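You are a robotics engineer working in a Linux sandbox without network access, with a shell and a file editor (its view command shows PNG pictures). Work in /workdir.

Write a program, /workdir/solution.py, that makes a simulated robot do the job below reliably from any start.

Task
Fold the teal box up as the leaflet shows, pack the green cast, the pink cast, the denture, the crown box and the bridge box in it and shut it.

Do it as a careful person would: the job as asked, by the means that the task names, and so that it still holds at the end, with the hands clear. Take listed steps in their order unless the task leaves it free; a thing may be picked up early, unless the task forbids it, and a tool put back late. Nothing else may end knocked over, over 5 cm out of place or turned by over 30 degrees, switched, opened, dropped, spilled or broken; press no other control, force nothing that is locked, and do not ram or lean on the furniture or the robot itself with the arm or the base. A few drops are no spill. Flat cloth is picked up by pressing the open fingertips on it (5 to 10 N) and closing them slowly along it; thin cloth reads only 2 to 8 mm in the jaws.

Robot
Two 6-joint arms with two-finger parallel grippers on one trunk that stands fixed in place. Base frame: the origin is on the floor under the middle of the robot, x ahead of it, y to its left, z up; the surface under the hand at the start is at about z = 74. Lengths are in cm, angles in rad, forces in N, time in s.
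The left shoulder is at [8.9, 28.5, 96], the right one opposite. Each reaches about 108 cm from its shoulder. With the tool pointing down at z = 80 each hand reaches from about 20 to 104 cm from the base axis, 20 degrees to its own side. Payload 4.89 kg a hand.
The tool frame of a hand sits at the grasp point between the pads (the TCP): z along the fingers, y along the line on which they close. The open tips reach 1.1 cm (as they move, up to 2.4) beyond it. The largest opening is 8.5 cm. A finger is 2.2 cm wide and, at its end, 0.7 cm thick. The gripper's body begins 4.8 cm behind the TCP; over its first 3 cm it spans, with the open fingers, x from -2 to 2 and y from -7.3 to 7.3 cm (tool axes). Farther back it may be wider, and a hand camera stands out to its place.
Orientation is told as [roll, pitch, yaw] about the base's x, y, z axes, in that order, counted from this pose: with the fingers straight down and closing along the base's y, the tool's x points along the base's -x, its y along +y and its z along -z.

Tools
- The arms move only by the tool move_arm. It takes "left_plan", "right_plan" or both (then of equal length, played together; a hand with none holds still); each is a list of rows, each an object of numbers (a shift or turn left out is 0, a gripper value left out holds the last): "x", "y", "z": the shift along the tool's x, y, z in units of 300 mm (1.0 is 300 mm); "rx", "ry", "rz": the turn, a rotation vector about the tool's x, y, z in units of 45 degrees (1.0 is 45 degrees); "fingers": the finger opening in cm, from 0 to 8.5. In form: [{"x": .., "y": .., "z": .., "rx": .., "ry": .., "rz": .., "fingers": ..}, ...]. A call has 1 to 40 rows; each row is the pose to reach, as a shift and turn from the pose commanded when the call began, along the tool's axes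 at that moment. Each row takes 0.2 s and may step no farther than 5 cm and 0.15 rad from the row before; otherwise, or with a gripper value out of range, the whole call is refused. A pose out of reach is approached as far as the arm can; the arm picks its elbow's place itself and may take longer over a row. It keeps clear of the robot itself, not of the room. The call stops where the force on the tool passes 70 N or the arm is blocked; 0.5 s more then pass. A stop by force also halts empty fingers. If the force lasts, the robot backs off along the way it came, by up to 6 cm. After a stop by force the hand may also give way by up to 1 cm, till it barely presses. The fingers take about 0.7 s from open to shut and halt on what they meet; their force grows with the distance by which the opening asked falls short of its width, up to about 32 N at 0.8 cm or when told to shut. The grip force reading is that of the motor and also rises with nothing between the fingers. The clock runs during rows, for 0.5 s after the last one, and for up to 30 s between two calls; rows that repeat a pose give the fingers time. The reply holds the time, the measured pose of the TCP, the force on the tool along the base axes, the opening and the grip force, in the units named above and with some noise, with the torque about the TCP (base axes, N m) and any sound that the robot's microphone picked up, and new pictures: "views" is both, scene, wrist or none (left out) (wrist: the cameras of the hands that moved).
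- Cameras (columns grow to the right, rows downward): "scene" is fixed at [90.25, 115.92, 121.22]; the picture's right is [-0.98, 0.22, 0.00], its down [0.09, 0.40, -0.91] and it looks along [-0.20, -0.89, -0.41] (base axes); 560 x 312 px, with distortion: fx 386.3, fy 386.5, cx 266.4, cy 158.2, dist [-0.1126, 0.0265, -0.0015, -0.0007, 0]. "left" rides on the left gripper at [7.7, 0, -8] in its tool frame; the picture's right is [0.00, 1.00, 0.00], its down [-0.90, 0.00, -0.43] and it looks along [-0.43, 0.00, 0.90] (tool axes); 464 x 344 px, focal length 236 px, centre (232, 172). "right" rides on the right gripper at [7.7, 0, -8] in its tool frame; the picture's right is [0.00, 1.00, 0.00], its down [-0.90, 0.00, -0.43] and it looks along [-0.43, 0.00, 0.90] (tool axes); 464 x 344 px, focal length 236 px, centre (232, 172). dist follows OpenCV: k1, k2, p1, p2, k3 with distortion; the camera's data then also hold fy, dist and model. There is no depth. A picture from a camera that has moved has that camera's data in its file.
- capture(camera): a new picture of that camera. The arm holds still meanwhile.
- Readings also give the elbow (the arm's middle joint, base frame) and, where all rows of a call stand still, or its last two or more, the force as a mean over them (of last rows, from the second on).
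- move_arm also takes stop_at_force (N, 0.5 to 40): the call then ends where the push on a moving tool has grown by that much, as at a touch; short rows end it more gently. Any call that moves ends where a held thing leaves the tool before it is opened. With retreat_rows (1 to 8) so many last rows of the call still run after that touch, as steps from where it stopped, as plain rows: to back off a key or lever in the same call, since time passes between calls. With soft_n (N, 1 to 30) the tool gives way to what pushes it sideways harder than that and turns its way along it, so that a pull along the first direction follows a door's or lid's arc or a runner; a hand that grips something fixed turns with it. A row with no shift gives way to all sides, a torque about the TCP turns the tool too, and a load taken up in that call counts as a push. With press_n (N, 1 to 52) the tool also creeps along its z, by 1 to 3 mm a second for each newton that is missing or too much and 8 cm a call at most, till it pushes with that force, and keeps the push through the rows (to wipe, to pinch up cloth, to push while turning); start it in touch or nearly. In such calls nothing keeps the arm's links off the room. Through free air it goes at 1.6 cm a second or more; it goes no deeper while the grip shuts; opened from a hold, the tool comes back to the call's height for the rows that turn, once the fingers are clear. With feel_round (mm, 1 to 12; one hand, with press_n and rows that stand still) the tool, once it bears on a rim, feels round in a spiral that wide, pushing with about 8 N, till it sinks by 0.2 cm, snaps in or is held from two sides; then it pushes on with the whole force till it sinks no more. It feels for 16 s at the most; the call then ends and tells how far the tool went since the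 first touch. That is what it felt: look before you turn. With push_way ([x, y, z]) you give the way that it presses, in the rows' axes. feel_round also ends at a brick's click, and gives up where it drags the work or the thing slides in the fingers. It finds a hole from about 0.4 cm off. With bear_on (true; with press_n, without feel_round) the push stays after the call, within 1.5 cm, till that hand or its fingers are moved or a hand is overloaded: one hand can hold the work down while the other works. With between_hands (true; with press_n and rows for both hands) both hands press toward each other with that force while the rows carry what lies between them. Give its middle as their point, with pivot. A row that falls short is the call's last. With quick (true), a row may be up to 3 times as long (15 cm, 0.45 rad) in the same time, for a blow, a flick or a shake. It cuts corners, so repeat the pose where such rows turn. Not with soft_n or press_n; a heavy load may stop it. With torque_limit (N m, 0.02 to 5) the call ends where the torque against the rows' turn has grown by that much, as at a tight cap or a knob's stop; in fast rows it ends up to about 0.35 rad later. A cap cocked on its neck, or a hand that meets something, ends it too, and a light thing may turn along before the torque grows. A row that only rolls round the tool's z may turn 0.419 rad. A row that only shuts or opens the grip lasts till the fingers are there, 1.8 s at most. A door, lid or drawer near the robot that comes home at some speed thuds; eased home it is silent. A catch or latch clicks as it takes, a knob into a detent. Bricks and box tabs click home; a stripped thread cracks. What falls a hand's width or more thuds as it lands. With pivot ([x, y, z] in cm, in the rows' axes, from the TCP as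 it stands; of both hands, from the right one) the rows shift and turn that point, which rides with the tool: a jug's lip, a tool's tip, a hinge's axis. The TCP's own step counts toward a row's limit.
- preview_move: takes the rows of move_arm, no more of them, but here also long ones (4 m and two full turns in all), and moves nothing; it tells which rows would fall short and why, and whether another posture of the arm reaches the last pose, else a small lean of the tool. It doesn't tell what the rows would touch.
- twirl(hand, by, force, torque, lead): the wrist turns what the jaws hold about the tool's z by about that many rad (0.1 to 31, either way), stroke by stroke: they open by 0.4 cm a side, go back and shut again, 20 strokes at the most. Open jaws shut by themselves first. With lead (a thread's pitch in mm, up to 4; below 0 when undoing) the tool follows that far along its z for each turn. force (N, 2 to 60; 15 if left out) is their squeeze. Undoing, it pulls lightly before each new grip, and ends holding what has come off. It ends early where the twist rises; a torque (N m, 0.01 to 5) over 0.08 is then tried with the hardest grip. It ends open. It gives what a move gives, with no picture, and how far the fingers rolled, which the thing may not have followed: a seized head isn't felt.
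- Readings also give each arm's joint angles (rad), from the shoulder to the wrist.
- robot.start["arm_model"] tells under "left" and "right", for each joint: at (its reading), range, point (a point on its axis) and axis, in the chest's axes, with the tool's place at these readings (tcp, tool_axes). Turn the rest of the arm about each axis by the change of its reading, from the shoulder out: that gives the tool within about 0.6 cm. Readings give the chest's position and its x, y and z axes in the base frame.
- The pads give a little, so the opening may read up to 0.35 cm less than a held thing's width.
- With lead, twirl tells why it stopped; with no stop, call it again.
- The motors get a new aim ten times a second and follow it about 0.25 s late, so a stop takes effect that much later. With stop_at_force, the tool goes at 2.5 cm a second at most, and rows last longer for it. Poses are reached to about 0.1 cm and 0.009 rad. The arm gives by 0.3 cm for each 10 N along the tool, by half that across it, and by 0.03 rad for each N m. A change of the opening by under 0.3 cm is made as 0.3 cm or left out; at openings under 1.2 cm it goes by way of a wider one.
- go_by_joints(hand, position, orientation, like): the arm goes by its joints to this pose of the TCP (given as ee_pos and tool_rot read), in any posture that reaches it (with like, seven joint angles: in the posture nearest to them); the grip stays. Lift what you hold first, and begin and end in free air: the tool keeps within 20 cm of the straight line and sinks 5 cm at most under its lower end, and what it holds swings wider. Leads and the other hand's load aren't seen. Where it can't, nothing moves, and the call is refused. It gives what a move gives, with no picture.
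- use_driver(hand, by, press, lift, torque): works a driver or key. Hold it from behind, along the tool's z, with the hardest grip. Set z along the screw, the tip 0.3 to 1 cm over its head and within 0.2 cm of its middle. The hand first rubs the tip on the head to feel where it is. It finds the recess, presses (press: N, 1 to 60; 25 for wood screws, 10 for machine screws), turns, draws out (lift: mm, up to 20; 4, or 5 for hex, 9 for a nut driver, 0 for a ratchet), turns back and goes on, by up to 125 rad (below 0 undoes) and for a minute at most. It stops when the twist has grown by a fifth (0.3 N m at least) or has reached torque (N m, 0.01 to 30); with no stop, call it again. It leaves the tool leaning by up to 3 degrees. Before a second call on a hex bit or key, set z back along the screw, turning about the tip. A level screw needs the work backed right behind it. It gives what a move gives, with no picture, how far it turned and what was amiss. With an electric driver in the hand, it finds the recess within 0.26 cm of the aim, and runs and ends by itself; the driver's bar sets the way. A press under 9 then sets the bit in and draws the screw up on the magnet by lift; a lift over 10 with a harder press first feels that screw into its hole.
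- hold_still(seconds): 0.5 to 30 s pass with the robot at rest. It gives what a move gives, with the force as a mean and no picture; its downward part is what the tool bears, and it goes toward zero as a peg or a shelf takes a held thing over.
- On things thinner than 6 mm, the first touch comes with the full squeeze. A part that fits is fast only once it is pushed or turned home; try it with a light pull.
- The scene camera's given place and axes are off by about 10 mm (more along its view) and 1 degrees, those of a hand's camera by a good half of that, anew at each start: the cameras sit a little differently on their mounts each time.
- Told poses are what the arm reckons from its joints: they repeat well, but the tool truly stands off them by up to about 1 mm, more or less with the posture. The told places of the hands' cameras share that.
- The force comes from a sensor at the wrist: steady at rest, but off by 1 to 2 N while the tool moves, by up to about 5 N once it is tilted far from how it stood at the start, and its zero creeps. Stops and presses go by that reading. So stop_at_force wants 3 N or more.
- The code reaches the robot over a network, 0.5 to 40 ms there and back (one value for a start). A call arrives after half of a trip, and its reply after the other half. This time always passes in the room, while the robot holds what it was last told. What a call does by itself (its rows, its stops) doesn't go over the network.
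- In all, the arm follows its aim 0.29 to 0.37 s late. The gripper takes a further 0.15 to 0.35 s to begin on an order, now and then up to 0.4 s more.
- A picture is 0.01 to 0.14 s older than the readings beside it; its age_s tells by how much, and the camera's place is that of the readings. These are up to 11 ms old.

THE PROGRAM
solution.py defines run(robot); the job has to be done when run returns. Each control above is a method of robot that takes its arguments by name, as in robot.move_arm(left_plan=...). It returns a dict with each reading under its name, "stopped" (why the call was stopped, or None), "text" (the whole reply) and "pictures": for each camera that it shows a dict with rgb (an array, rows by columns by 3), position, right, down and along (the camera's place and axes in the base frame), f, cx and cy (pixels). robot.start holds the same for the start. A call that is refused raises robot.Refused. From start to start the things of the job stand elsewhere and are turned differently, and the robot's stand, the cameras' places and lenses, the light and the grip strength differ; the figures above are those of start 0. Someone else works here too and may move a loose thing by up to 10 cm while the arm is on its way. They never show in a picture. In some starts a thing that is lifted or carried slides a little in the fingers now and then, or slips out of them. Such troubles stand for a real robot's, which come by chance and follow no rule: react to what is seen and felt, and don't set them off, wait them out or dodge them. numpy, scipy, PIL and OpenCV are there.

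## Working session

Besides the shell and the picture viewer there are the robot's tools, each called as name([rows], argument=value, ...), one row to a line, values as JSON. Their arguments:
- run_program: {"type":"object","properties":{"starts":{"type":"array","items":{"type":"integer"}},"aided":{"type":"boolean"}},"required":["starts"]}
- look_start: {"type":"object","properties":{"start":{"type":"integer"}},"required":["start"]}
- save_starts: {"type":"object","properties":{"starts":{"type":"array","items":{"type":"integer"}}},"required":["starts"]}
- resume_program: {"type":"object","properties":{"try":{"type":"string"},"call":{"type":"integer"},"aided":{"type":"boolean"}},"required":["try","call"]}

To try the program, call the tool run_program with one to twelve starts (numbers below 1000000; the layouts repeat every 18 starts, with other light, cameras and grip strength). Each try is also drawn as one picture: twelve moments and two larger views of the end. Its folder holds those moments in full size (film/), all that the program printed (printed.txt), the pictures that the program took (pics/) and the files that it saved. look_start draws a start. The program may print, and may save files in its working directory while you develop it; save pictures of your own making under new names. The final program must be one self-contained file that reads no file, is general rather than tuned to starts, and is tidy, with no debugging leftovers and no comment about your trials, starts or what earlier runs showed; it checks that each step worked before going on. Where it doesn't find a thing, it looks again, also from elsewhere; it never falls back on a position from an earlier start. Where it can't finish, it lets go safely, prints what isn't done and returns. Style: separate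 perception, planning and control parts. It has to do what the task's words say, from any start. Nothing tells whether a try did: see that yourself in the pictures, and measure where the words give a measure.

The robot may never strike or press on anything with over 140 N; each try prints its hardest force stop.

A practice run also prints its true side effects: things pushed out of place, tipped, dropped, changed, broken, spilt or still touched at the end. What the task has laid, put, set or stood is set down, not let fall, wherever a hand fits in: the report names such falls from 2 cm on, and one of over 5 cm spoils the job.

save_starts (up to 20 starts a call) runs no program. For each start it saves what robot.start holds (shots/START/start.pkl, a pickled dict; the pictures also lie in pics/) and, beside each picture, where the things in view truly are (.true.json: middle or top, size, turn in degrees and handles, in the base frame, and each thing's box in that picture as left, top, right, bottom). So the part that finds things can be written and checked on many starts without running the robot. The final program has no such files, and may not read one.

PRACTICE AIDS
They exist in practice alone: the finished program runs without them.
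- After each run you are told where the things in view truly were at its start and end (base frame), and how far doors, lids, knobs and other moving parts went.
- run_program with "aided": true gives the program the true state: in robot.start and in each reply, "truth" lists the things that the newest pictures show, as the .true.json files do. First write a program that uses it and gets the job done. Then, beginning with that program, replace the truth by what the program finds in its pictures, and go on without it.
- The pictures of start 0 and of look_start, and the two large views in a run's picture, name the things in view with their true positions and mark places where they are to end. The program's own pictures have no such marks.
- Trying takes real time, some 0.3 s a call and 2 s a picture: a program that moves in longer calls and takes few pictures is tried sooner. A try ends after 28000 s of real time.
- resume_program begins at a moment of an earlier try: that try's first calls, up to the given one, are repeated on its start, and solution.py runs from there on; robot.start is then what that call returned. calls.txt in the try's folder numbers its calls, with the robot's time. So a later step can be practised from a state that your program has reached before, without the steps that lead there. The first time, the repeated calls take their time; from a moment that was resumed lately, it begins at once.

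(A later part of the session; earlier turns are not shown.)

View /workdir/v/m0.png

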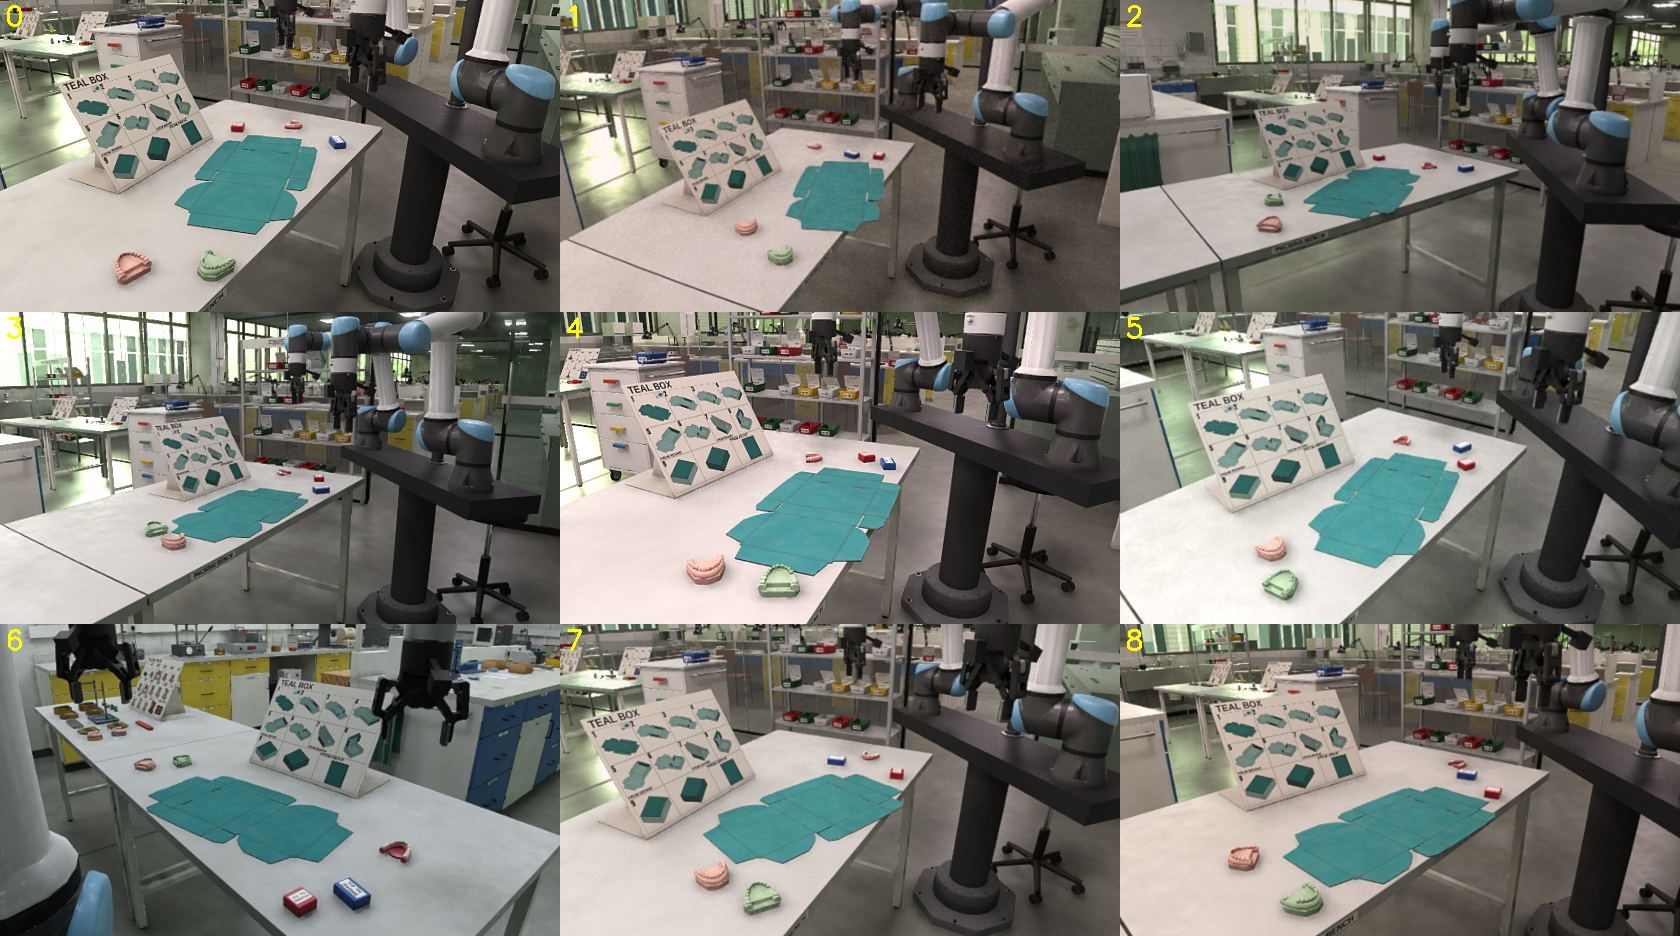

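View /workdir/v/m1.png

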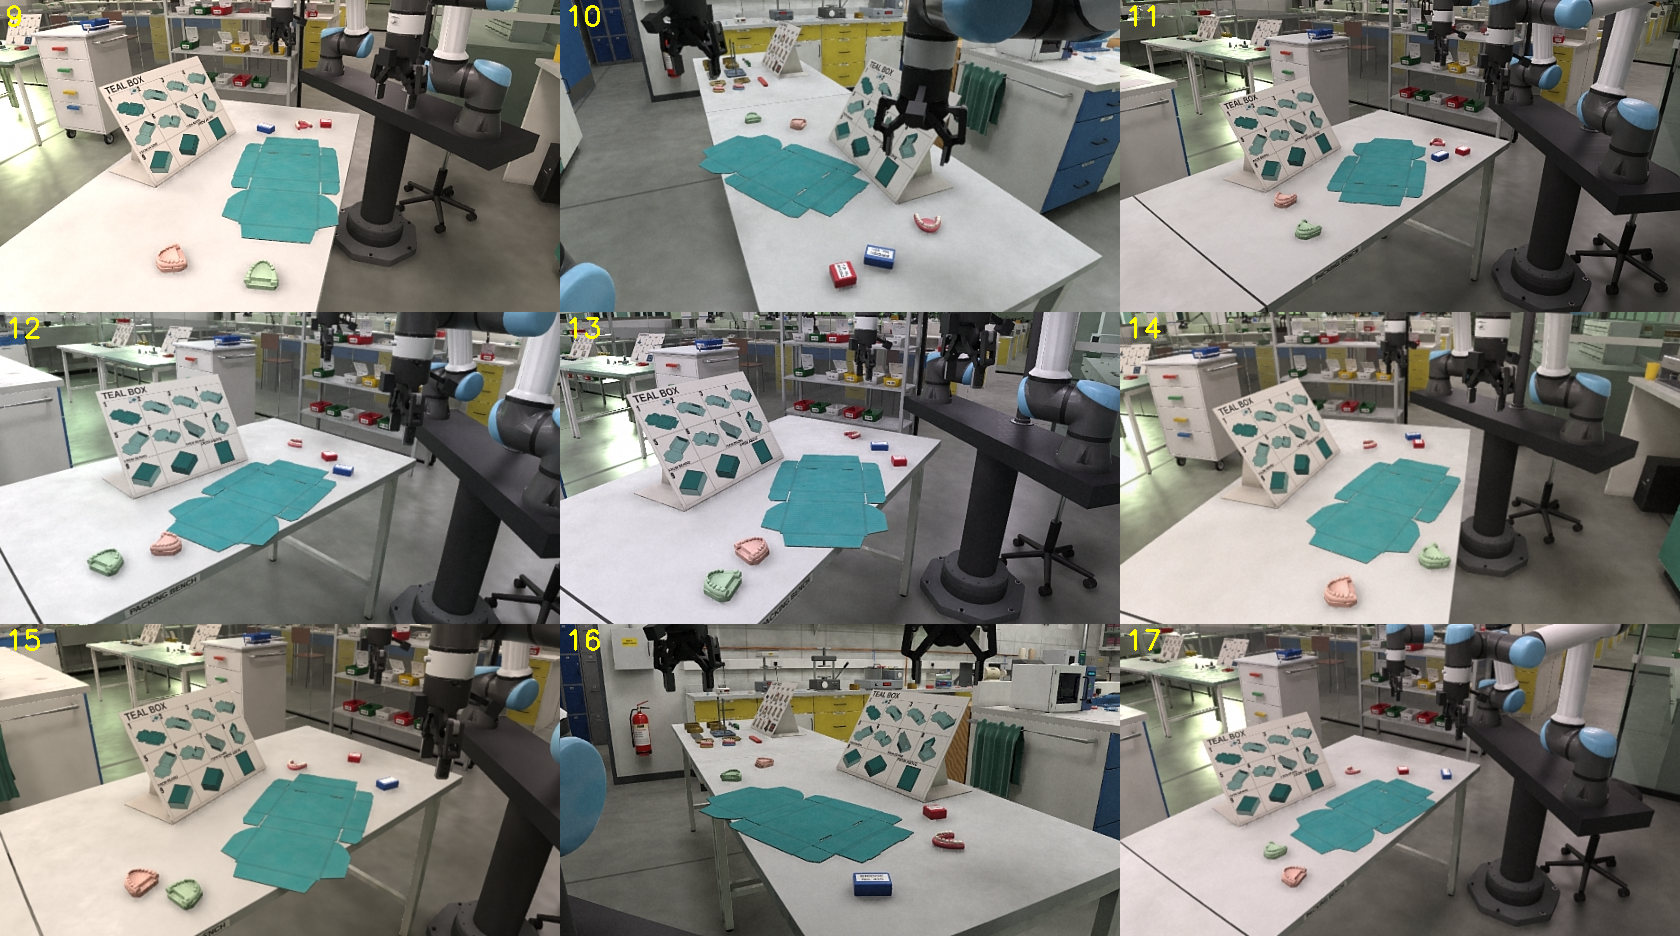

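View /workdir/v/s0.png

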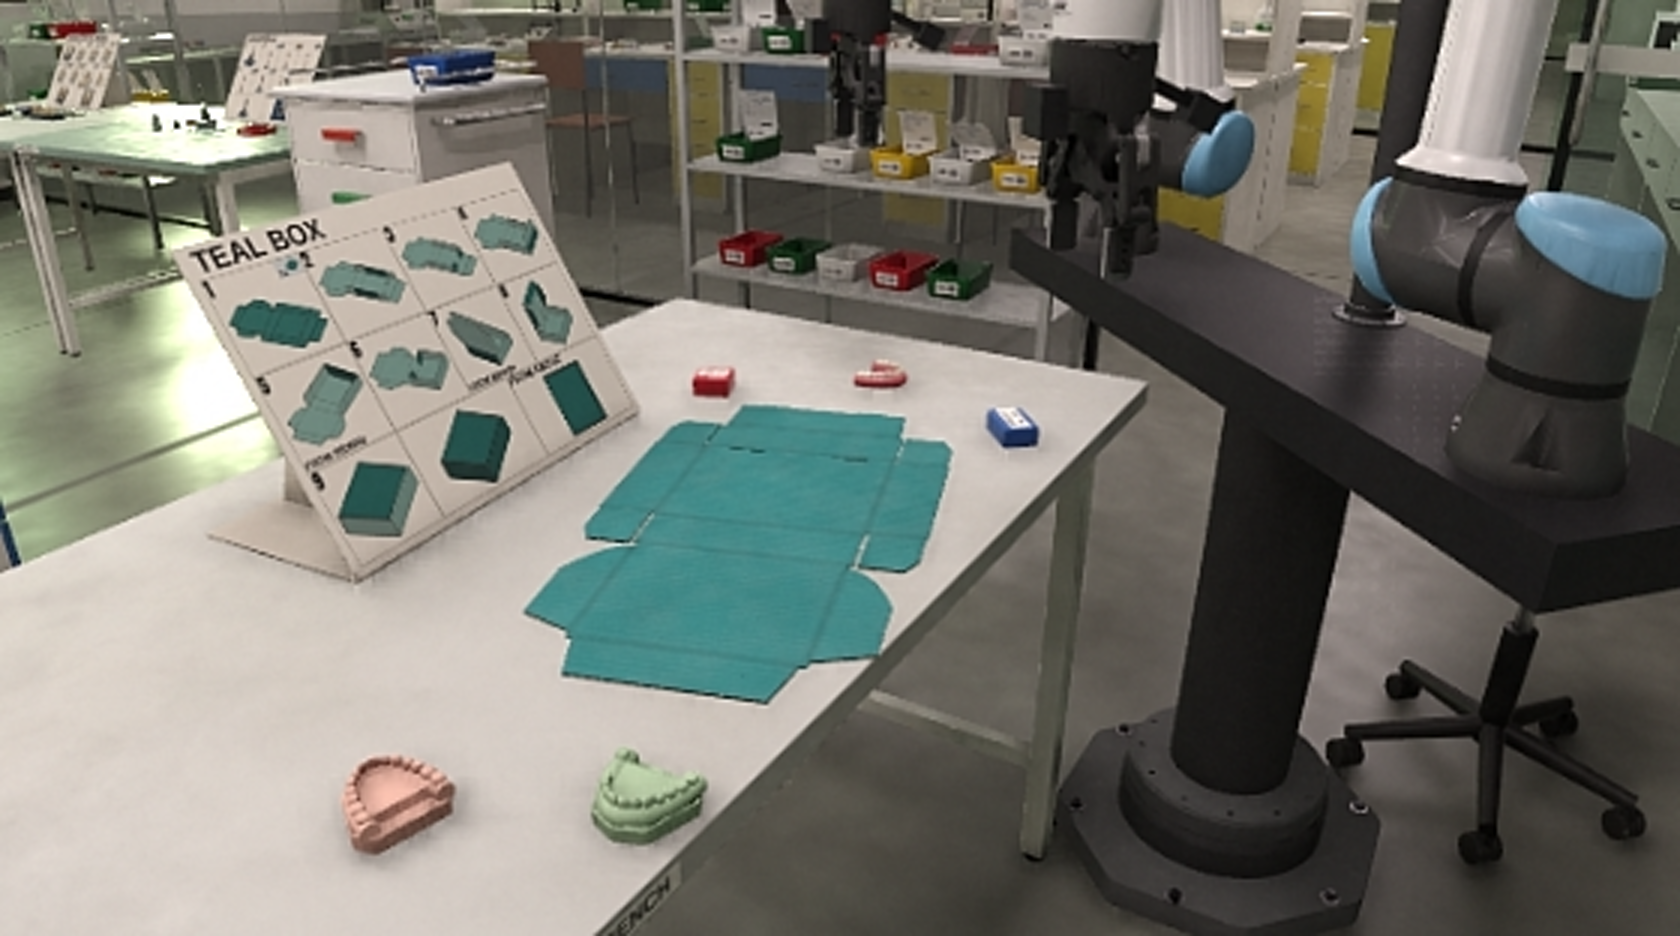

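```bash
cd /workdir; cat > tr.py <<'E'
import json, numpy as np
names=set()
for s in range(18):
    T={}
    for c in ['scene','left','right']:
        for t in json.load(open(f'shots/{s}/pics/000_{c}.true.json'))['things']:
            T[t['name']]=t
    names|=set(T)
    b=T['teal box']; c=np.array(b['centre']); y=np.radians(b['yaw'])
    R=np.array([[np.cos(y),-np.sin(y),0],[np.sin(y),np.cos(y),0],[0,0,1]])
    print(s,b['centre'],b['size'],b['yaw'],' | '.join(f"{n[:6]} {T[n]['centre'][:2]} {T[n]['yaw']:.0f}" for n in ['green cast','pink cast','denture','crown box','bridge box'] if n in T))
    if s in(0,6,10,16):
        for n,t in T.items():
            if 'pivot' in t:
                print('   ',n,np.round(R.T@(np.array(t['centre'])-c),1),'piv',np.round(R.T@(np.array(t['pivot'])-c),1),'ax',np.round(R.T@np.array(t['axis']),1),t['shut_open'],[np.round(R.T@(np.array(h)-c),1) for h in t.get('handles',[])])
print(names)
E
python3 tr.py
```

```text
0 [70.1, 18.4, 74.1] [19.3, 16.3, 0.3] -26.0 green  [87.8, 61.0] 139 | pink c [102.7, 57.6] 34 | dentur [52.0, -7.0] -132 | crown  [71.9, -9.0] -21 | bridge [44.0, 12.1] -93
    teal box left back ear [-12.4  10.8   0. ] piv [-12.4   7.9   0. ] ax [ 1. -0.  0.] [90.0, 0.0] [array([-11.3,  13.1,   0. ])]
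    teal box left side [-12.4   0.1   0. ] piv [-9.7  0.1  0. ] ax [0. 1. 0.] [90.0, 0.0] []
    teal box inner wall [ -0.1 -17.1   0. ] piv [ -0.1 -14.4   0. ] ax [-1.  0.  0.] [90.0, 0.0] [array([ -0.1, -19. ,   0. ])]
    teal box left lid wing [-11.2  21.7   0. ] piv [-9.1 21.4  0. ] ax [0. 1. 0.] [90.0, 0.0] [array([-13.,  23.,   0.])]
    teal box wall top [ -0. -14.   0.] piv [ -0.1 -13.7   0. ] ax [-1.  0.  0.] [90.0, 0.0] []
    teal box front wall [ -0.1 -11.    0. ] piv [-0.  -8.1  0. ] ax [-1.  0.  0.] [90.0, 0.0] []
    teal box left front ear [-12.4 -10.7   0. ] piv [-12.6  -7.8   0. ] ax [-1.  0.  0.] [90.0, 0.0] [array([-11.4, -13. ,   0. ])]
    teal box back wall [ 0.  10.9  0. ] piv [0.  8.1 0. ] ax [ 1. -0.  0.] [90.0, 0.0] []
    teal box right front ear [ 12.3 -10.9   0. ] piv [12.4 -7.9  0. ] ax [-1.  0.  0.] [90.0, 0.0] [array([ 11.9, -13.1,   0. ])]
1 [72.0, 23.9, 74.1] [19.3, 16.3, 0.3] -28.0 green  [103.0, 62.4] -176 | pink c [109.1, 45.5] 178 | dentur [68.3, -14.8] -166 | crown  [48.9, 8.2] 45 | bridge [58.4, 2.1] 114
2 [81.5, 36.2, 74.1] [19.3, 16.3, 0.3] 167.0 green  [107.4, 47.9] 115 | pink c [101.0, 66.1] -6 | dentur [59.1, 0.6] 17 | crown  [80.6, -10.5] 133 | bridge [43.9, 4.3] 37
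3 [78.9, 26.2, 74.1] [19.3, 16.3, 0.3] -40.0 green  [110.9, 46.4] 27 | pink c [104.7, 57.2] -163 | dentur [59.4, -16.8] 34 | crown  [47.0, -1.3] -102 | bridge [51.7, 16.2] -173
4 [72.3, 25.7, 74.1] [19.3, 16.3, 0.3] -42.0 green  [95.4, 56.3] -20 | pink c [105.8, 49.0] 177 | dentur [65.8, -3.2] -110 | crown  [50.4, 3.0] -1 | bridge [47.6, 11.2] -110
5 [75.3, 18.6, 74.1] [19.3, 16.3, 0.3] -29.0 green  [103.9, 54.7] -34 | pink c [107.3, 44.4] -143 | dentur [69.1, -11.9] -35 | crown  [52.7, 10.1] -156 | bridge [50.0, -2.8] -149
6 [83.1, 30.0, 74.1] [19.3, 16.3, 0.3] 148.0 green  [111.5, 49.6] 36 | pink c [106.8, 60.3] 71 | dentur [64.3, -11.4] 49 | crown  [45.4, 8.5] 133 | bridge [48.6, -0.4] 35
    teal box lid flap [-0.3 31.2  0. ] piv [-0.2 28.9  0. ] ax [1. 0. 0.] [90.0, 0.0] [array([-0.3, 32.9,  0. ])]
    teal box right side [12.3  0.1  0. ] piv [9.7 0.  0. ] ax [ 0. -1.  0.] [90.0, 0.0] []
    teal box right back ear [12.4 10.8  0. ] piv [12.4  7.9  0. ] ax [1. 0. 0.] [90.0, 0.0] [array([11.9, 13.1,  0. ])]
    teal box lid [-0.2 21.2  0. ] piv [-0.1 13.6  0. ] ax [1. 0. 0.] [90.0, 0.0] []
    teal box right front ear [ 12.5 -10.7   0. ] piv [12.5 -7.7  0. ] ax [-1. -0.  0.] [90.0, 0.0] [array([ 12., -13.,   0.])]
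    teal box right lid wing [11.1 21.7  0. ] piv [ 9.1 21.3  0. ] ax [ 0. -1.  0.] [90.0, 0.0] [array([12.9, 23. ,  0. ])]
    teal box left lid wing [-11.5  21.6   0. ] piv [-9.4 21.3  0. ] ax [-0.  1.  0.] [90.0, 0.0] [array([-13.3,  22.8,   0. ])]
7 [73.6, 23.9, 74.1] [19.3, 16.3, 0.3] -64.0 green  [97.5, 57.7] 9 | pink c [105.0, 49.7] -164 | dentur [50.1, -5.4] 131 | crown  [48.4, 13.1] -121 | bridge [62.7, -3.7] -34
8 [74.7, 27.1, 74.1] [19.3, 16.3, 0.3] -48.0 green  [98.0, 60.3] -131 | pink c [112.3, 45.9] 90 | dentur [54.0, -12.4] -65 | crown  [51.7, 16.1] 149 | bridge [54.8, 0.1] 150
9 [70.4, 24.1, 74.1] [19.3, 16.3, 0.3] -35.0 green  [97.1, 59.7] -35 | pink c [112.1, 47.7] 89 | dentur [50.1, 0.2] -6 | crown  [41.9, 4.0] 147 | bridge [64.2, -2.4] -61
10 [76.0, 34.3, 74.1] [19.3, 16.3, 0.3] -15.0 green  [106.1, 68.1] 134 | pink c [107.3, 48.9] -176 | dentur [67.4, -4.4] -79 | crown  [46.0, 8.7] 37 | bridge [53.0, 3.4] 97
    teal box inner wall [  0.  -17.1   0. ] piv [  0.  -14.4   0. ] ax [-1.  0.  0.] [90.0, 0.0] [array([  0. , -18.9,   0. ])]
    teal box wall top [  0. -14.   0.] piv [  0.  -13.7   0. ] ax [-1.  0.  0.] [90.0, 0.0] []
    teal box left side [-12.4  -0.    0. ] piv [-9.6  0.   0. ] ax [0. 1. 0.] [90.0, 0.0] []
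    teal box left back ear [-12.5  10.7   0. ] piv [-12.6   7.8   0. ] ax [ 1. -0.  0.] [90.0, 0.0] [array([-11.4,  13. ,   0. ])]
    teal box left front ear [-12.3 -10.8   0. ] piv [-12.5  -7.9   0. ] ax [-1.  0.  0.] [90.0, 0.0] [array([-11.3, -13.1,   0. ])]
    teal box front wall [  0. -11.   0.] piv [ 0.  -8.2  0. ] ax [-1.  0.  0.] [90.0, 0.0] []
    teal box left lid wing [-11.4  21.6   0. ] piv [-9.3 21.3  0. ] ax [0. 1. 0.] [90.0, 0.0] [array([-13.2,  23. ,   0. ])]
    teal box back wall [-0. 11.  0.] piv [-0.   8.2  0. ] ax [ 1. -0.  0.] [90.0, 0.0] []
    teal box right front ear [ 12.4 -10.8   0. ] piv [12.5 -7.7  0. ] ax [-1.  0.  0.] [90.0, 0.0] [array([ 12. , -12.9,   0. ])]
11 [81.5, 23.2, 74.1] [19.3, 16.3, 0.3] 166.0 green  [103.4, 56.0] 142 | pink c [111.1, 39.9] 161 | dentur [55.7, -3.1] -20 | crown  [48.5, 7.5] -144 | bridge [58.4, 11.7] 37
12 [75.7, 22.2, 74.1] [19.3, 16.3, 0.3] -31.0 green  [107.9, 60.7] -25 | pink c [97.4, 54.1] -103 | dentur [66.9, -14.9] 86 | crown  [56.1, -1.1] -161 | bridge [53.3, 10.8] 155
13 [76.1, 22.6, 74.1] [19.3, 16.3, 0.3] -17.0 green  [106.1, 62.8] 62 | pink c [99.4, 53.7] -60 | dentur [56.0, -14.4] -77 | crown  [51.5, 15.8] -12 | bridge [52.1, 1.2] 165
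14 [77.0, 29.7, 74.1] [19.3, 16.3, 0.3] -57.0 green  [89.0, 60.5] 85 | pink c [109.8, 59.7] 74 | dentur [68.6, -4.7] -116 | crown  [53.1, 5.2] 60 | bridge [49.9, -2.9] 165
15 [74.0, 20.1, 74.1] [19.3, 16.3, 0.3] -16.0 green  [98.4, 56.9] -37 | pink c [108.8, 54.6] 64 | dentur [78.9, -6.2] 153 | crown  [58.7, -13.7] 165 | bridge [51.4, 6.2] 32
16 [65.3, 19.3, 74.1] [19.3, 16.3, 0.3] -22.0 green  [90.5, 57.6] 100 | pink c [109.5, 57.4] 163 | dentur [62.8, -9.1] -154 | crown  [78.0, -5.4] -56 | bridge [41.4, 0.6] -70
    teal box left back ear [-12.5  10.7   0. ] piv [-12.5   7.8   0. ] ax [1. 0. 0.] [90.0, 0.0] [array([-11.4,  13. ,   0. ])]
    teal box left lid wing [-11.5  21.6   0. ] piv [-9.3 21.2  0. ] ax [-0.  1.  0.] [90.0, 0.0] [array([-13.2,  22.9,   0. ])]
    teal box inner wall [  0.1 -17.    0. ] piv [  0.1 -14.3   0. ] ax [-1. -0.  0.] [90.0, 0.0] [array([  0., -19.,   0.])]
    teal box left side [-12.5  -0.1   0. ] piv [-9.7 -0.   0. ] ax [-0.  1.  0.] [90.0, 0.0] []
    teal box wall top [  0. -14.   0.] piv [  0.  -13.7   0. ] ax [-1. -0.  0.] [90.0, 0.0] []
    teal box front wall [ -0.  -10.9   0. ] piv [-0.  -8.2  0. ] ax [-1. -0.  0.] [90.0, 0.0] []
    teal box back wall [-0.1 11.   0. ] piv [-0.1  8.2  0. ] ax [1. 0. 0.] [90.0, 0.0] []
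    teal box lid [-0.2 21.3  0. ] piv [-0.1 13.6  0. ] ax [1. 0. 0.] [90.0, 0.0] []
    teal box right front ear [ 12.4 -10.7   0. ] piv [12.5 -7.8  0. ] ax [-1. -0.  0.] [90.0, 0.0] [array([ 12. , -12.9,   0. ])]
17 [73.7, 22.9, 74.1] [19.3, 16.3, 0.3] -52.0 green  [109.3, 46.8] 143 | pink c [103.7, 59.0] 59 | dentur [81.2, -5.6] 127 | crown  [60.1, -1.5] 179 | bridge [43.8, 5.4] 80
{'teal box left front ear', 'teal box lid', 'teal box right lid wing', 'teal box', 'teal box right side', 'teal box inside', 'teal box left side', 'crown box', 'teal box left lid wing', 'pink cast', 'bridge box', 'teal box wall top', 'teal box lid flap', 'teal box left back ear', 'green cast', 'teal box front wall', 'teal box right back ear', 'teal box right front ear', 'denture', 'teal box inner wall', 'teal box back wall'}
```

```bash
cd /workdir; cat > leaf.py <<'E'
import pickle, numpy as np, cv2
d=pickle.load(open('shots/0/start.pkl','rb'))
p=d['pictures']['scene']
def ray(p,u,v):
    K=np.array([[p['f'],0,p['cx']],[0,p.get('fy',p['f']),p['cy']],[0,0,1]])
    x,y=cv2.undistortPoints(np.array([[[u,v]]],float),K,np.array(p.get('dist',np.zeros(5))))[0,0]
    return p['right']*x+p['down']*y+p['along']
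for u,v in [(119,192),(212,138),(70,179),(382,127),(226,99),(200,311)]:
    r=ray(p,u,v); print(p['position']+r*(74-p['position'][2])/r[2])
E
python3 leaf.py
```

```text
[108.22384935  25.23949368  74.        ]
[81.44593646 -7.56092935 74.        ]
[122.67022142  14.80860825  74.        ]
[19.13092886 -5.2719533  74.        ]
[ 70.58423884 -55.87136339  74.        ]
[90.6947786  69.26495307 74.        ]
```

```bash
mkdir -p /workdir/dev; cd /workdir/dev; cat > lib0.py <<'E'
import numpy as np, cv2, pickle, json
from scipy.spatial.transform import Rotation as Rot
R0=np.diag([-1.,1.,-1.])
def unit(v):
    v=np.asarray(v,float); return v/np.linalg.norm(v)
def rotv(v): return Rot.from_rotvec(np.asarray(v,float)).as_matrix()
def rpy2R(r): return Rot.from_euler('xyz',r).as_matrix()@R0
def R2rpy(R): return Rot.from_matrix(R@R0.T).as_euler('xyz')
def frame(z,y=None,x=None):
    z=unit(z)
    if y is not None:
        y=unit(np.asarray(y,float)-z*np.dot(y,z)); x=np.cross(y,z)
    else:
        x=unit(np.asarray(x,float)-z*np.dot(x,z)); y=np.cross(z,x)
    return np.column_stack([x,y,z])
class Bot:
    def __init__(s,robot):
        s.r=robot; s.last=robot.start; s.cmd={}; s.gap={}
        for h in('left','right'):
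            s.sync(h); s.gap[h]=min(8.5,s.last[h+'_finger_gap'])
    def meas(s,h): return np.array(s.last[h+'_ee_pos'],float),rpy2R(s.last[h+'_tool_rot'])
    def sync(s,h): s.cmd[h]=s.meas(h)
    def move(s,left=None,right=None,step=4.5,rstep=0.14,**kw):
        """left/right: lists of waypoints (p,R,gap)"""
        way={h:w for h,w in(('left',left),('right',right)) if w}
        n=max(len(w) for w in way.values())
        rows={h:[] for h in way}
        cur={h:(*s.cmd[h],s.gap[h]) for h in way}
        for i in range(n):
            k=1; tg={}
            for h,w in way.items():
                t=w[min(i,len(w)-1)]
                t=(cur[h][0] if t[0] is None else np.asarray(t[0],float),cur[h][1] if t[1] is None else t[1],cur[h][2] if len(t)<3 or t[2] is None else t[2])
                tg[h]=t
                k=max(k,int(np.ceil(np.linalg.norm(t[0]-cur[h][0])/step-1e-6)),int(np.ceil(Rot.from_matrix(t[1]@cur[h][1].T).magnitude()/rstep-1e-6)))
            for h in way:
                rv=Rot.from_matrix(tg[h][1]@cur[h][1].T).as_rotvec()
                for j in range(1,k+1):
                    rows[h].append((cur[h][0]+(tg[h][0]-cur[h][0])*j/k,rotv(rv*j/k)@cur[h][1],tg[h][2]))
                cur[h]=tg[h]
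        N=len(next(iter(rows.values())))
        views=kw.pop('views','none')
        for a in range(0,N,40):
            args={}
            for h in way:
                p0,Rr=s.cmd[h]; pl=[]
                for p,R,g in rows[h][a:a+40]:
                    d=Rr.T@(p-p0)/30; rv=Rot.from_matrix(Rr.T@R).as_rotvec()/(np.pi/4)
                    pl.append(dict(x=float(d[0]),y=float(d[1]),z=float(d[2]),rx=float(rv[0]),ry=float(rv[1]),rz=float(rv[2]),fingers=float(g)))
                args[h+'_plan']=pl
            s.last=s.r.move_arm(**args,**kw,views=views if a+40>=N else 'none')
            for h in way:
                p,R,g=rows[h][a:a+40][-1]; s.cmd[h]=(p,R); s.gap[h]=g
            if s.last['stopped']:
                print('STOPPED',s.last['stopped'])
                for h in way: s.sync(h)
                break
        return s.last
    def report(s,tag=''):
        o=f"[{tag}] t={s.last['time_s']}"
        for h in('left','right'):
            p,R=s.meas(h)
            o+=f" | {h[0]} p={p} err={np.round(p-s.cmd[h][0],2)} rerr={Rot.from_matrix(R@s.cmd[h][1].T).magnitude():.3f} F={s.last[h+'_force']} gap={s.last[h+'_finger_gap']} gf={s.last[h+'_grasp_force']}"
        print(o)
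    def cap(s,c,name=None):
        r=s.r.capture(camera=c); p=r['pictures'][c]
        if name: pickle.dump(p,open(name+'.pkl','wb'))
        return p
CAM_P=np.array([7.7,0,-8.]); CAM_R=np.column_stack([[0,1,0],unit([-.9025,0,-.4306]),unit([-.4306,0,.9025])])
def cam_pose(pos,target,down):
    a=unit(np.asarray(target,float)-pos); C=frame(a,y=down)
    R=C@CAM_R.T
    return np.asarray(pos,float)-R@CAM_P,R
E
cat > e1.py <<'E'
def run(robot):
    b=Bot(robot)
    print([m for m in dir(robot) if not m.startswith('_')])
    A=np.array([108.2,25.2,74]);B=np.array([81.4,-7.6,74])
    u=unit(B-A); n=np.array([u[1],-u[0],0]); 
    print(n)
    tilt=np.radians(25)
    up=np.array([0,0,1])*np.cos(tilt)-n*np.sin(tilt); nn=n*np.cos(tilt)+np.array([0,0,1])*np.sin(tilt)
    b.move(right=[(np.array([45,-25,105.]),None)])
    def look(fx,hh,dist):
        c=A+(B-A)*fx+up*hh
        pos=c+unit(nn+up*0.15)*dist
        p,R=cam_pose(pos,c,up)
        r=b.move(left=[(p,R)],views='wrist'); b.report(); print(r['text'][:200])
    look(.5,16,33)
    for hh in(24,16,9):
        for fx in(.15,.38,.62,.85):
            look(fx,hh,17)
E
cat lib0.py e1.py > ../solution.py
```

```text
(no output)
```

run_program(starts=[0], aided=true)

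```text
start 0: the program ran to its end; ended at 22 s after 14 calls; force stops 0; side effects: none; picture: runs/002_start0/film.png
truly, at the start (base frame, cm): teal box middle [70.1, 18.4, 74.1], turned -26.0 degrees; green cast middle [87.8, 61.0, 75.3], turned 139.0 degrees; teal box inside top [70.2, 18.5, 74.3], turned -26.0 degrees; pink cast middle [102.7, 57.6, 75.3], turned 34.0 degrees; denture middle [52.0, -7.0, 75.0], turned -132.0 degrees; crown box middle [71.9, -9.0, 75.1], turned -21.0 degrees; bridge box middle [44.0, 12.1, 75.1], turned -93.0 degrees; teal box left back ear middle [63.7, 33.5, 74.1], turned to 0.0 degrees (shut 90.0, open 0.0); teal box left side middle [59.0, 23.9, 74.1], turned to 0.0 degrees (shut 90.0, open 0.0); teal box inner wall middle [62.5, 3.1, 74.1], turned to -0.0 degrees (shut 90.0, open 0.0); teal box left lid wing middle [69.5, 42.8, 74.1], turned to 0.0 degrees (shut 90.0, open 0.0); teal box wall top middle [63.9, 5.8, 74.1], turned to -0.0 degrees (shut 90.0, open 0.0); teal box front wall middle [65.2, 8.6, 74.1], turned to -0.0 degrees (shut 90.0, open 0.0); teal box left front ear middle [54.2, 14.2, 74.1], turned to -0.0 degrees (shut 90.0, open 0.0); teal box back wall middle [74.9, 28.2, 74.1], turned to -0.0 degrees (shut 90.0, open 0.0); teal box right front ear middle [76.4, 3.2, 74.1], turned to -0.0 degrees (shut 90.0, open 0.0)
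truly, at the end (base frame, cm): teal box middle [70.1, 18.4, 74.1], turned -26.0 degrees; green cast middle [87.8, 61.0, 75.3], turned 139.0 degrees; teal box inside top [70.2, 18.5, 74.3], turned -26.0 degrees; pink cast middle [102.7, 57.6, 75.3], turned 34.0 degrees; denture middle [52.0, -7.0, 75.0], turned -132.0 degrees; crown box middle [71.9, -9.0, 75.1], turned -21.0 degrees; bridge box middle [44.0, 12.1, 75.1], turned -93.0 degrees; teal box right front ear middle [76.4, 3.2, 74.1], turned to -0.0 degrees (shut 90.0, open 0.0); teal box right side middle [81.2, 12.9, 74.1], turned to 0.0 degrees (shut 90.0, open 0.0); teal box inner wall middle [62.5, 3.1, 74.1], turned to -0.0 degrees (shut 90.0, open 0.0); teal box wall top middle [63.9, 5.8, 74.1], turned to -0.0 degrees (shut 90.0, open 0.0); teal box front wall middle [65.2, 8.6, 74.1], turned to -0.0 degrees (shut 90.0, open 0.0); leaflet middle [101.7, 6.1, 87.3], turned -129.0 degrees; teal box right back ear middle [86.0, 22.5, 74.1], turned to 0.0 degrees (shut 90.0, open 0.0); teal box left front ear middle [54.2, 14.2, 74.1], turned to -0.0 degrees (shut 90.0, open 0.0); teal box back wall middle [74.9, 28.2, 74.1], turned to -0.0 degrees (shut 90.0, open 0.0)
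truly, parts that move: teal box left back ear turns from 90 (shut) to 0 (open) degrees: 0 at the start, 0 to 0 on the way, 0 at the end; teal box left side turns from 90 (shut) to 0 (open) degrees: 0 at the start, 0 to 0 on the way, 0 at the end; teal box inner wall turns from 90 (shut) to 0 (open) degrees: -0 at the start, -0 to -0 on the way, -0 at the end; teal box left lid wing turns from 90 (shut) to 0 (open) degrees: 0 at the start, 0 to 0 on the way, 0 at the end; teal box wall top turns from 90 (shut) to 0 (open) degrees: -0 at the start, -0 to -0 on the way, -0 at the end; teal box front wall turns from 90 (shut) to 0 (open) degrees: -0 at the start, -0 to -0 on the way, -0 at the end; teal box left front ear turns from 90 (shut) to 0 (open) degrees: -0 at the start, -0 to -0 on the way, -0 at the end; teal box back wall turns from 90 (shut) to 0 (open) degrees: -0 at the start, -0 to -0 on the way, -0 at the end
.08, -0.02]
left_finger_gap: 8.53
left_grasp_force: 0.1
left_
[] t=14.7 | l p=[86.97  2.52 95.48] err=[-7.18 -0.25  0.49] rerr=0.005 F=[-1.5, 1.5, 1.8] gap=8.53 gf=0.0 | r p=[ 44.99 -25.03 105.01] err=[-0.01 -0.03  0.01] rerr=0.000 F=[-0.5, 0.1, -0.2] gap=8.53 gf=0.0
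time_s: 14.7
left_ee_pos: [86.97, 2.52, 95.48]
left_tool_rot: [0.004, -0.544, -0.686]
left_force: [-1.5, 1.5, 1.8]
left_moment: [-0.09, -0.07, -0.01]
left_finger_gap: 8.53
left_grasp_force: 0.0
left_j
[] t=15.9 | l p=[80.78 -5.07 95.43] err=[-7.2  -0.3   0.44] rerr=0.005 F=[-1.6, 1.8, 2.1] gap=8.53 gf=0.1 | r p=[ 45.   -25.03 105.01] err=[ 0.   -0.03  0.01] rerr=0.002 F=[-0.4, -0.2, 0.2] gap=8.53 gf=0.1
time_s: 15.9
left_ee_pos: [80.78, -5.07, 95.43]
left_tool_rot: [0.004, -0.544, -0.686]
left_force: [-1.6, 1.8, 2.1]
left_moment: [-0.09, -0.05, -0.04]
left_finger_gap: 8.53
left_grasp_force: 0.1
left_
[] t=18.0 | l p=[97.23 19.74 89.12] err=[-7.22 -0.32  0.47] rerr=0.003 F=[-1.9, 2.1, 1.4] gap=8.53 gf=0.0 | r p=[ 45.02 -25.   105.01] err=[0.02 0.   0.01] rerr=0.000 F=[-0.1, -0.2, 0.0] gap=8.53 gf=0.1
time_s: 18.0
left_ee_pos: [97.23, 19.74, 89.12]
left_tool_rot: [0.0, -0.543, -0.687]
left_force: [-1.9, 2.1, 1.4]
left_moment: [-0.14, -0.15, -0.02]
left_finger_gap: 8.53
left_grasp_force: 0.0
left_jo
[] t=19.3 | l p=[91.15 12.23 89.09] err=[-7.14 -0.28  0.44] rerr=0.004 F=[-1.9, 1.6, 1.5] gap=8.53 gf=0.1 | r p=[ 45.   -25.02 105.01] err=[ 0.   -0.02  0.01] rerr=0.002 F=[-0.3, 0.0, 0.0] gap=8.53 gf=0.1
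time_s: 19.3
left_ee_pos: [91.15, 12.23, 89.09]
left_tool_rot: [0.003, -0.544, -0.686]
left_force: [-1.9, 1.6, 1.5]
left_moment: [-0.08, -0.11, -0.01]
left_finger_gap: 8.53
left_grasp_force: 0.1
left_
[] t=20.6 | l p=[84.72  4.32 89.09] err=[-7.14 -0.32  0.44] rerr=0.004 F=[-1.6, 1.6, 1.9] gap=8.53 gf=0.0 | r p=[ 44.99 -25.03 105.01] err=[-0.01 -0.03  0.01] rerr=0.002 F=[-0.5, 0.2, -0.1] gap=8.53 gf=0.1
time_s: 20.6
left_ee_pos: [84.72, 4.32, 89.09]
left_tool_rot: [0.003, -0.544, -0.686]
left_force: [-1.6, 1.6, 1.9]
left_moment: [-0.07, -0.06, -0.03]
left_finger_gap: 8.53
left_grasp_force: 0.0
left_j
[] t=21.9 | l p=[78.51 -3.24 89.08] err=[-7.18 -0.34  0.43] rerr=0.004 F=[-1.9, 1.3, 1.6] gap=8.53 gf=0.0 | r p=[ 44.99 -25.03 105.01] err=[-0.01 -0.03  0.01] rerr=0.002 F=[-0.1, -0.1, 0.2] gap=8.53 gf=0.1
time_s: 21.9
left_ee_pos: [78.51, -3.24, 89.08]
left_tool_rot: [0.003, -0.544, -0.686]
left_force: [-1.9, 1.3, 1.6]
left_moment: [-0.03, -0.12, 0.02]
left_finger_gap: 8.53
left_grasp_force: 0.0
left_j
```

```bash
cd /workdir; ls -R runs/002_start0 | head -70; head -40 runs/002_start0/printed.txt | cut -c1-400; cat runs/002_start0/calls.txt | cut -c1-300
```

```text
runs/002_start0:
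calls.txt
film
film.png
pics
printed.txt
solution.py

runs/002_start0/film:
00_0s.png
01_0s.png
02_6s.png
03_6s.png
04_6s.png
05_12s.png
06_12s.png
07_18s.png
08_18s.png
09_18s.png
10_22s.png
11_22s.png

runs/002_start0/pics:
000_left.json
000_left.png
000_right.json
000_right.png
000_scene.json
000_scene.png
002_left.json
002_left.png
003_left.json
003_left.png
005_left.json
005_left.png
006_left.json
006_left.png
007_left.json
007_left.png
008_left.json
008_left.png
010_left.json
010_left.png
011_left.json
011_left.png
012_left.json
012_left.png
013_left.json
013_left.png
015_left.json
015_left.png
016_left.json
016_left.png
017_left.json
017_left.png
['Refused', 'start']
[-0.77437788  0.63272339  0.        ]
[] t=4.4 | l p=[ 87.06  15.09 103.87] err=[ 0.03 -0.05  0.04] rerr=0.005 F=[-2.0, 1.6, 1.5] gap=8.53 gf=0.0 | r p=[ 45.01 -25.02 105.01] err=[ 0.01 -0.02  0.01] rerr=0.002 F=[-0.2, -0.1, 0.4] gap=8.53 gf=0.0
time_s: 4.4
left_ee_pos: [87.06, 15.09, 103.87]
left_tool_rot: [0.0, -0.536, -0.688]
left_force: [-2.0, 1.6, 1.5]
left_moment: [-0.1, -0.15, 0.01]
left_finger_gap: 8.53
left_grasp_force: 0.0
left_join
[] t=6.1 | l p=[102.17  15.8  102.78] err=[-7.19 -0.25  0.54] rerr=0.004 F=[-2.1, 1.8, 2.0] gap=8.53 gf=0.0 | r p=[ 45.01 -25.02 105.01] err=[ 0.01 -0.02  0.01] rerr=0.000 F=[-0.2, 0.2, 0.0] gap=8.53 gf=0.0
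time_s: 6.1
left_ee_pos: [102.17, 15.8, 102.78]
left_tool_rot: [0.002, -0.544, -0.686]
left_force: [-2.1, 1.8, 2.0]
left_moment: [-0.1, -0.12, 0.0]
left_finger_gap: 8.53
left_grasp_force: 0.0
left_joi
[] t=7.4 | l p=[ 95.98   8.22 102.72] err=[-7.22 -0.28  0.48] rerr=0.004 F=[-1.3, 1.1, 1.5] gap=8.53 gf=0.0 | r p=[ 45.01 -25.02 105.01] err=[ 0.01 -0.02  0.01] rerr=0.000 F=[0.2, 0.1, 0.2] gap=8.53 gf=0.1
time_s: 7.4
left_ee_pos: [95.98, 8.22, 102.72]
left_tool_rot: [0.004, -0.543, -0.686]
left_force: [-1.3, 1.1, 1.5]
left_moment: [-0.03, -0.06, -0.01]
left_finger_gap: 8.53
left_grasp_force: 0.0
left_j
[] t=8.7 | l p=[ 89.52   0.38 102.7 ] err=[-7.24 -0.25  0.46] rerr=0.005 F=[-1.7, 1.9, 1.5] gap=8.53 gf=0.0 | r p=[ 45.01 -25.01 105.01] err=[ 0.01 -0.01  0.01] rerr=0.002 F=[0.2, 0.2, -0.1] gap=8.53 gf=0.1
time_s: 8.7
left_ee_pos: [89.52, 0.38, 102.7]
left_tool_rot: [0.004, -0.544, -0.686]
left_force: [-1.7, 1.9, 1.5]
left_moment: [-0.13, -0.1, -0.03]
left_finger_gap: 8.53
left_grasp_force: 0.0
left_joi
[] t=10.0 | l p=[ 83.38  -7.23 102.67] err=[-7.22 -0.32  0.43] rerr=0.004 F=[-1.7, 1.8, 1.4] gap=8.53 gf=0.1 | r p=[ 45.   -25.02 105.01] err=[ 0.   -0.02  0.01] rerr=0.000 F=[0.0, -0.1, 0.0] gap=8.53 gf=0.0
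time_s: 10.0
1 1.7 s move_arm
2 4.4 s move_arm
3 6.1 s move_arm
4 7.4 s move_arm
5 8.7 s move_arm
6 10.0 s move_arm
7 12.1 s move_arm
8 13.4 s move_arm
9 14.7 s move_arm
10 15.9 s move_arm
11 18.0 s move_arm
12 19.3 s move_arm
13 20.6 s move_arm
14 21.9 s move_arm
```

View /workdir/runs/002_start0/film.png

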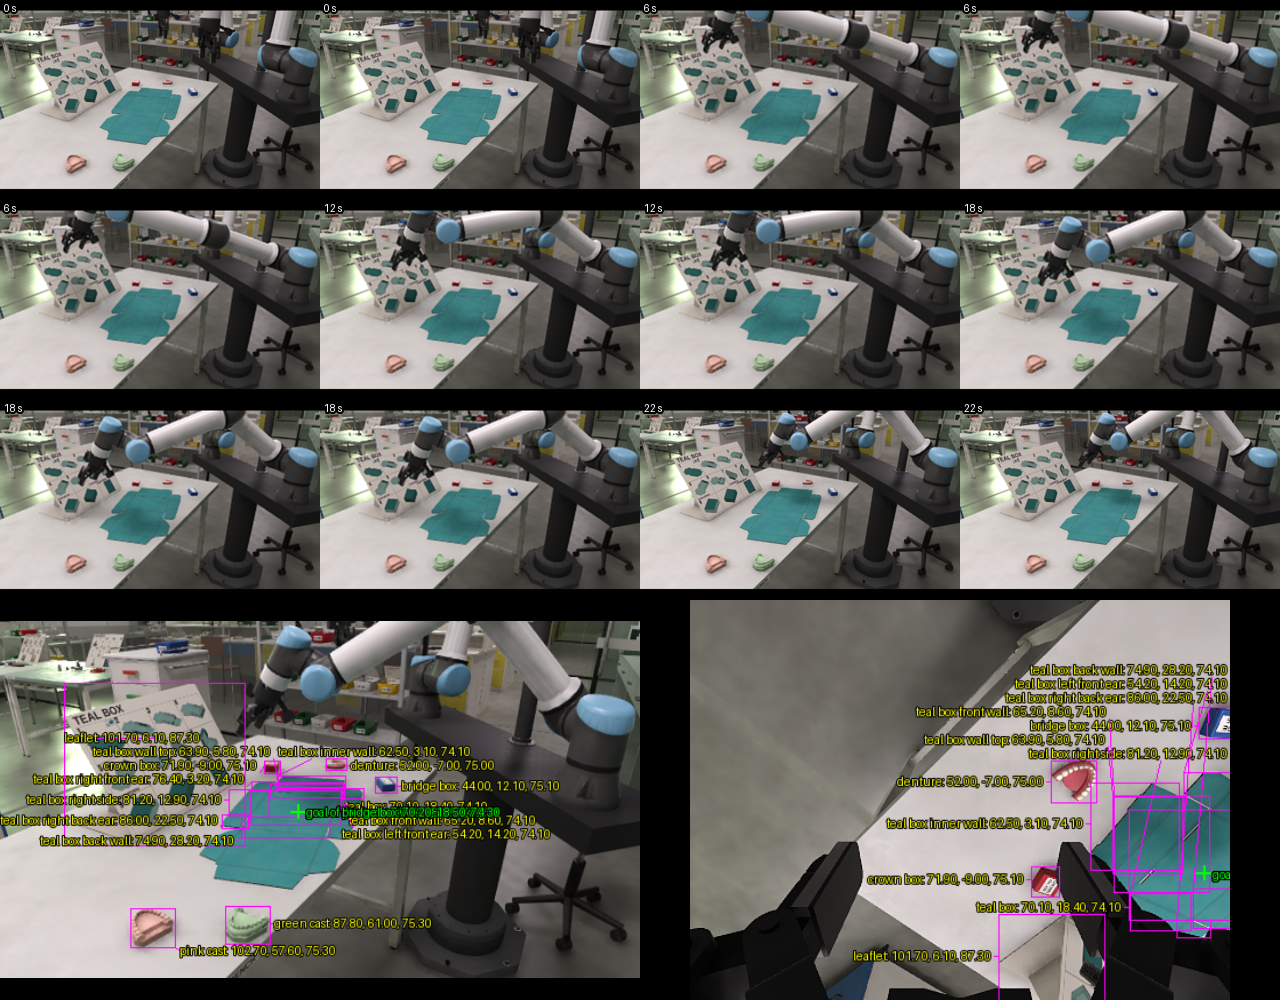

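```bash
cd /workdir; cat > dev/mg.py <<'E'
import sys,cv2,numpy as np,argparse
a=argparse.ArgumentParser(); a.add_argument('out'); a.add_argument('files',nargs='+'); a.add_argument('-c',type=int,default=3); a.add_argument('-s',type=float,default=1); a.add_argument('-r',action='store_true'); a.add_argument('--crop',type=int,nargs=4); a.add_argument('-g',type=float,default=1)
a=a.parse_args()
ims=[]
for f in a.files:
    im=cv2.imread(f)
    if a.crop: im=im[a.crop[1]:a.crop[3],a.crop[0]:a.crop[2]]
    if a.r: im=im[::-1,::-1]
    im=cv2.resize(im,None,fx=a.s,fy=a.s,interpolation=cv2.INTER_CUBIC if a.s>1 else cv2.INTER_AREA)
    if a.g!=1: im=(255*(im/255.)**a.g).astype(np.uint8)
    cv2.putText(im,f.split('/')[-1][:-4],(3,14),0,0.5,(0,255,255),1)
    ims.append(im)
H=max(i.shape[0] for i in ims);W=max(i.shape[1] for i in ims)
n=(len(ims)+a.c-1)//a.c
M=np.zeros((n*H,a.c*W,3),np.uint8)
for k,i in enumerate(ims): M[k//a.c*H:k//a.c*H+i.shape[0],k%a.c*W:k%a.c*W+i.shape[1]]=i
cv2.imwrite(a.out,M)
E
python3 dev/mg.py v/a.png runs/002_start0/pics/0{02,03,05,06,07,08,10,11,12,13,15,16}_left.png -c 4 -r
```

```text
(no output)
```

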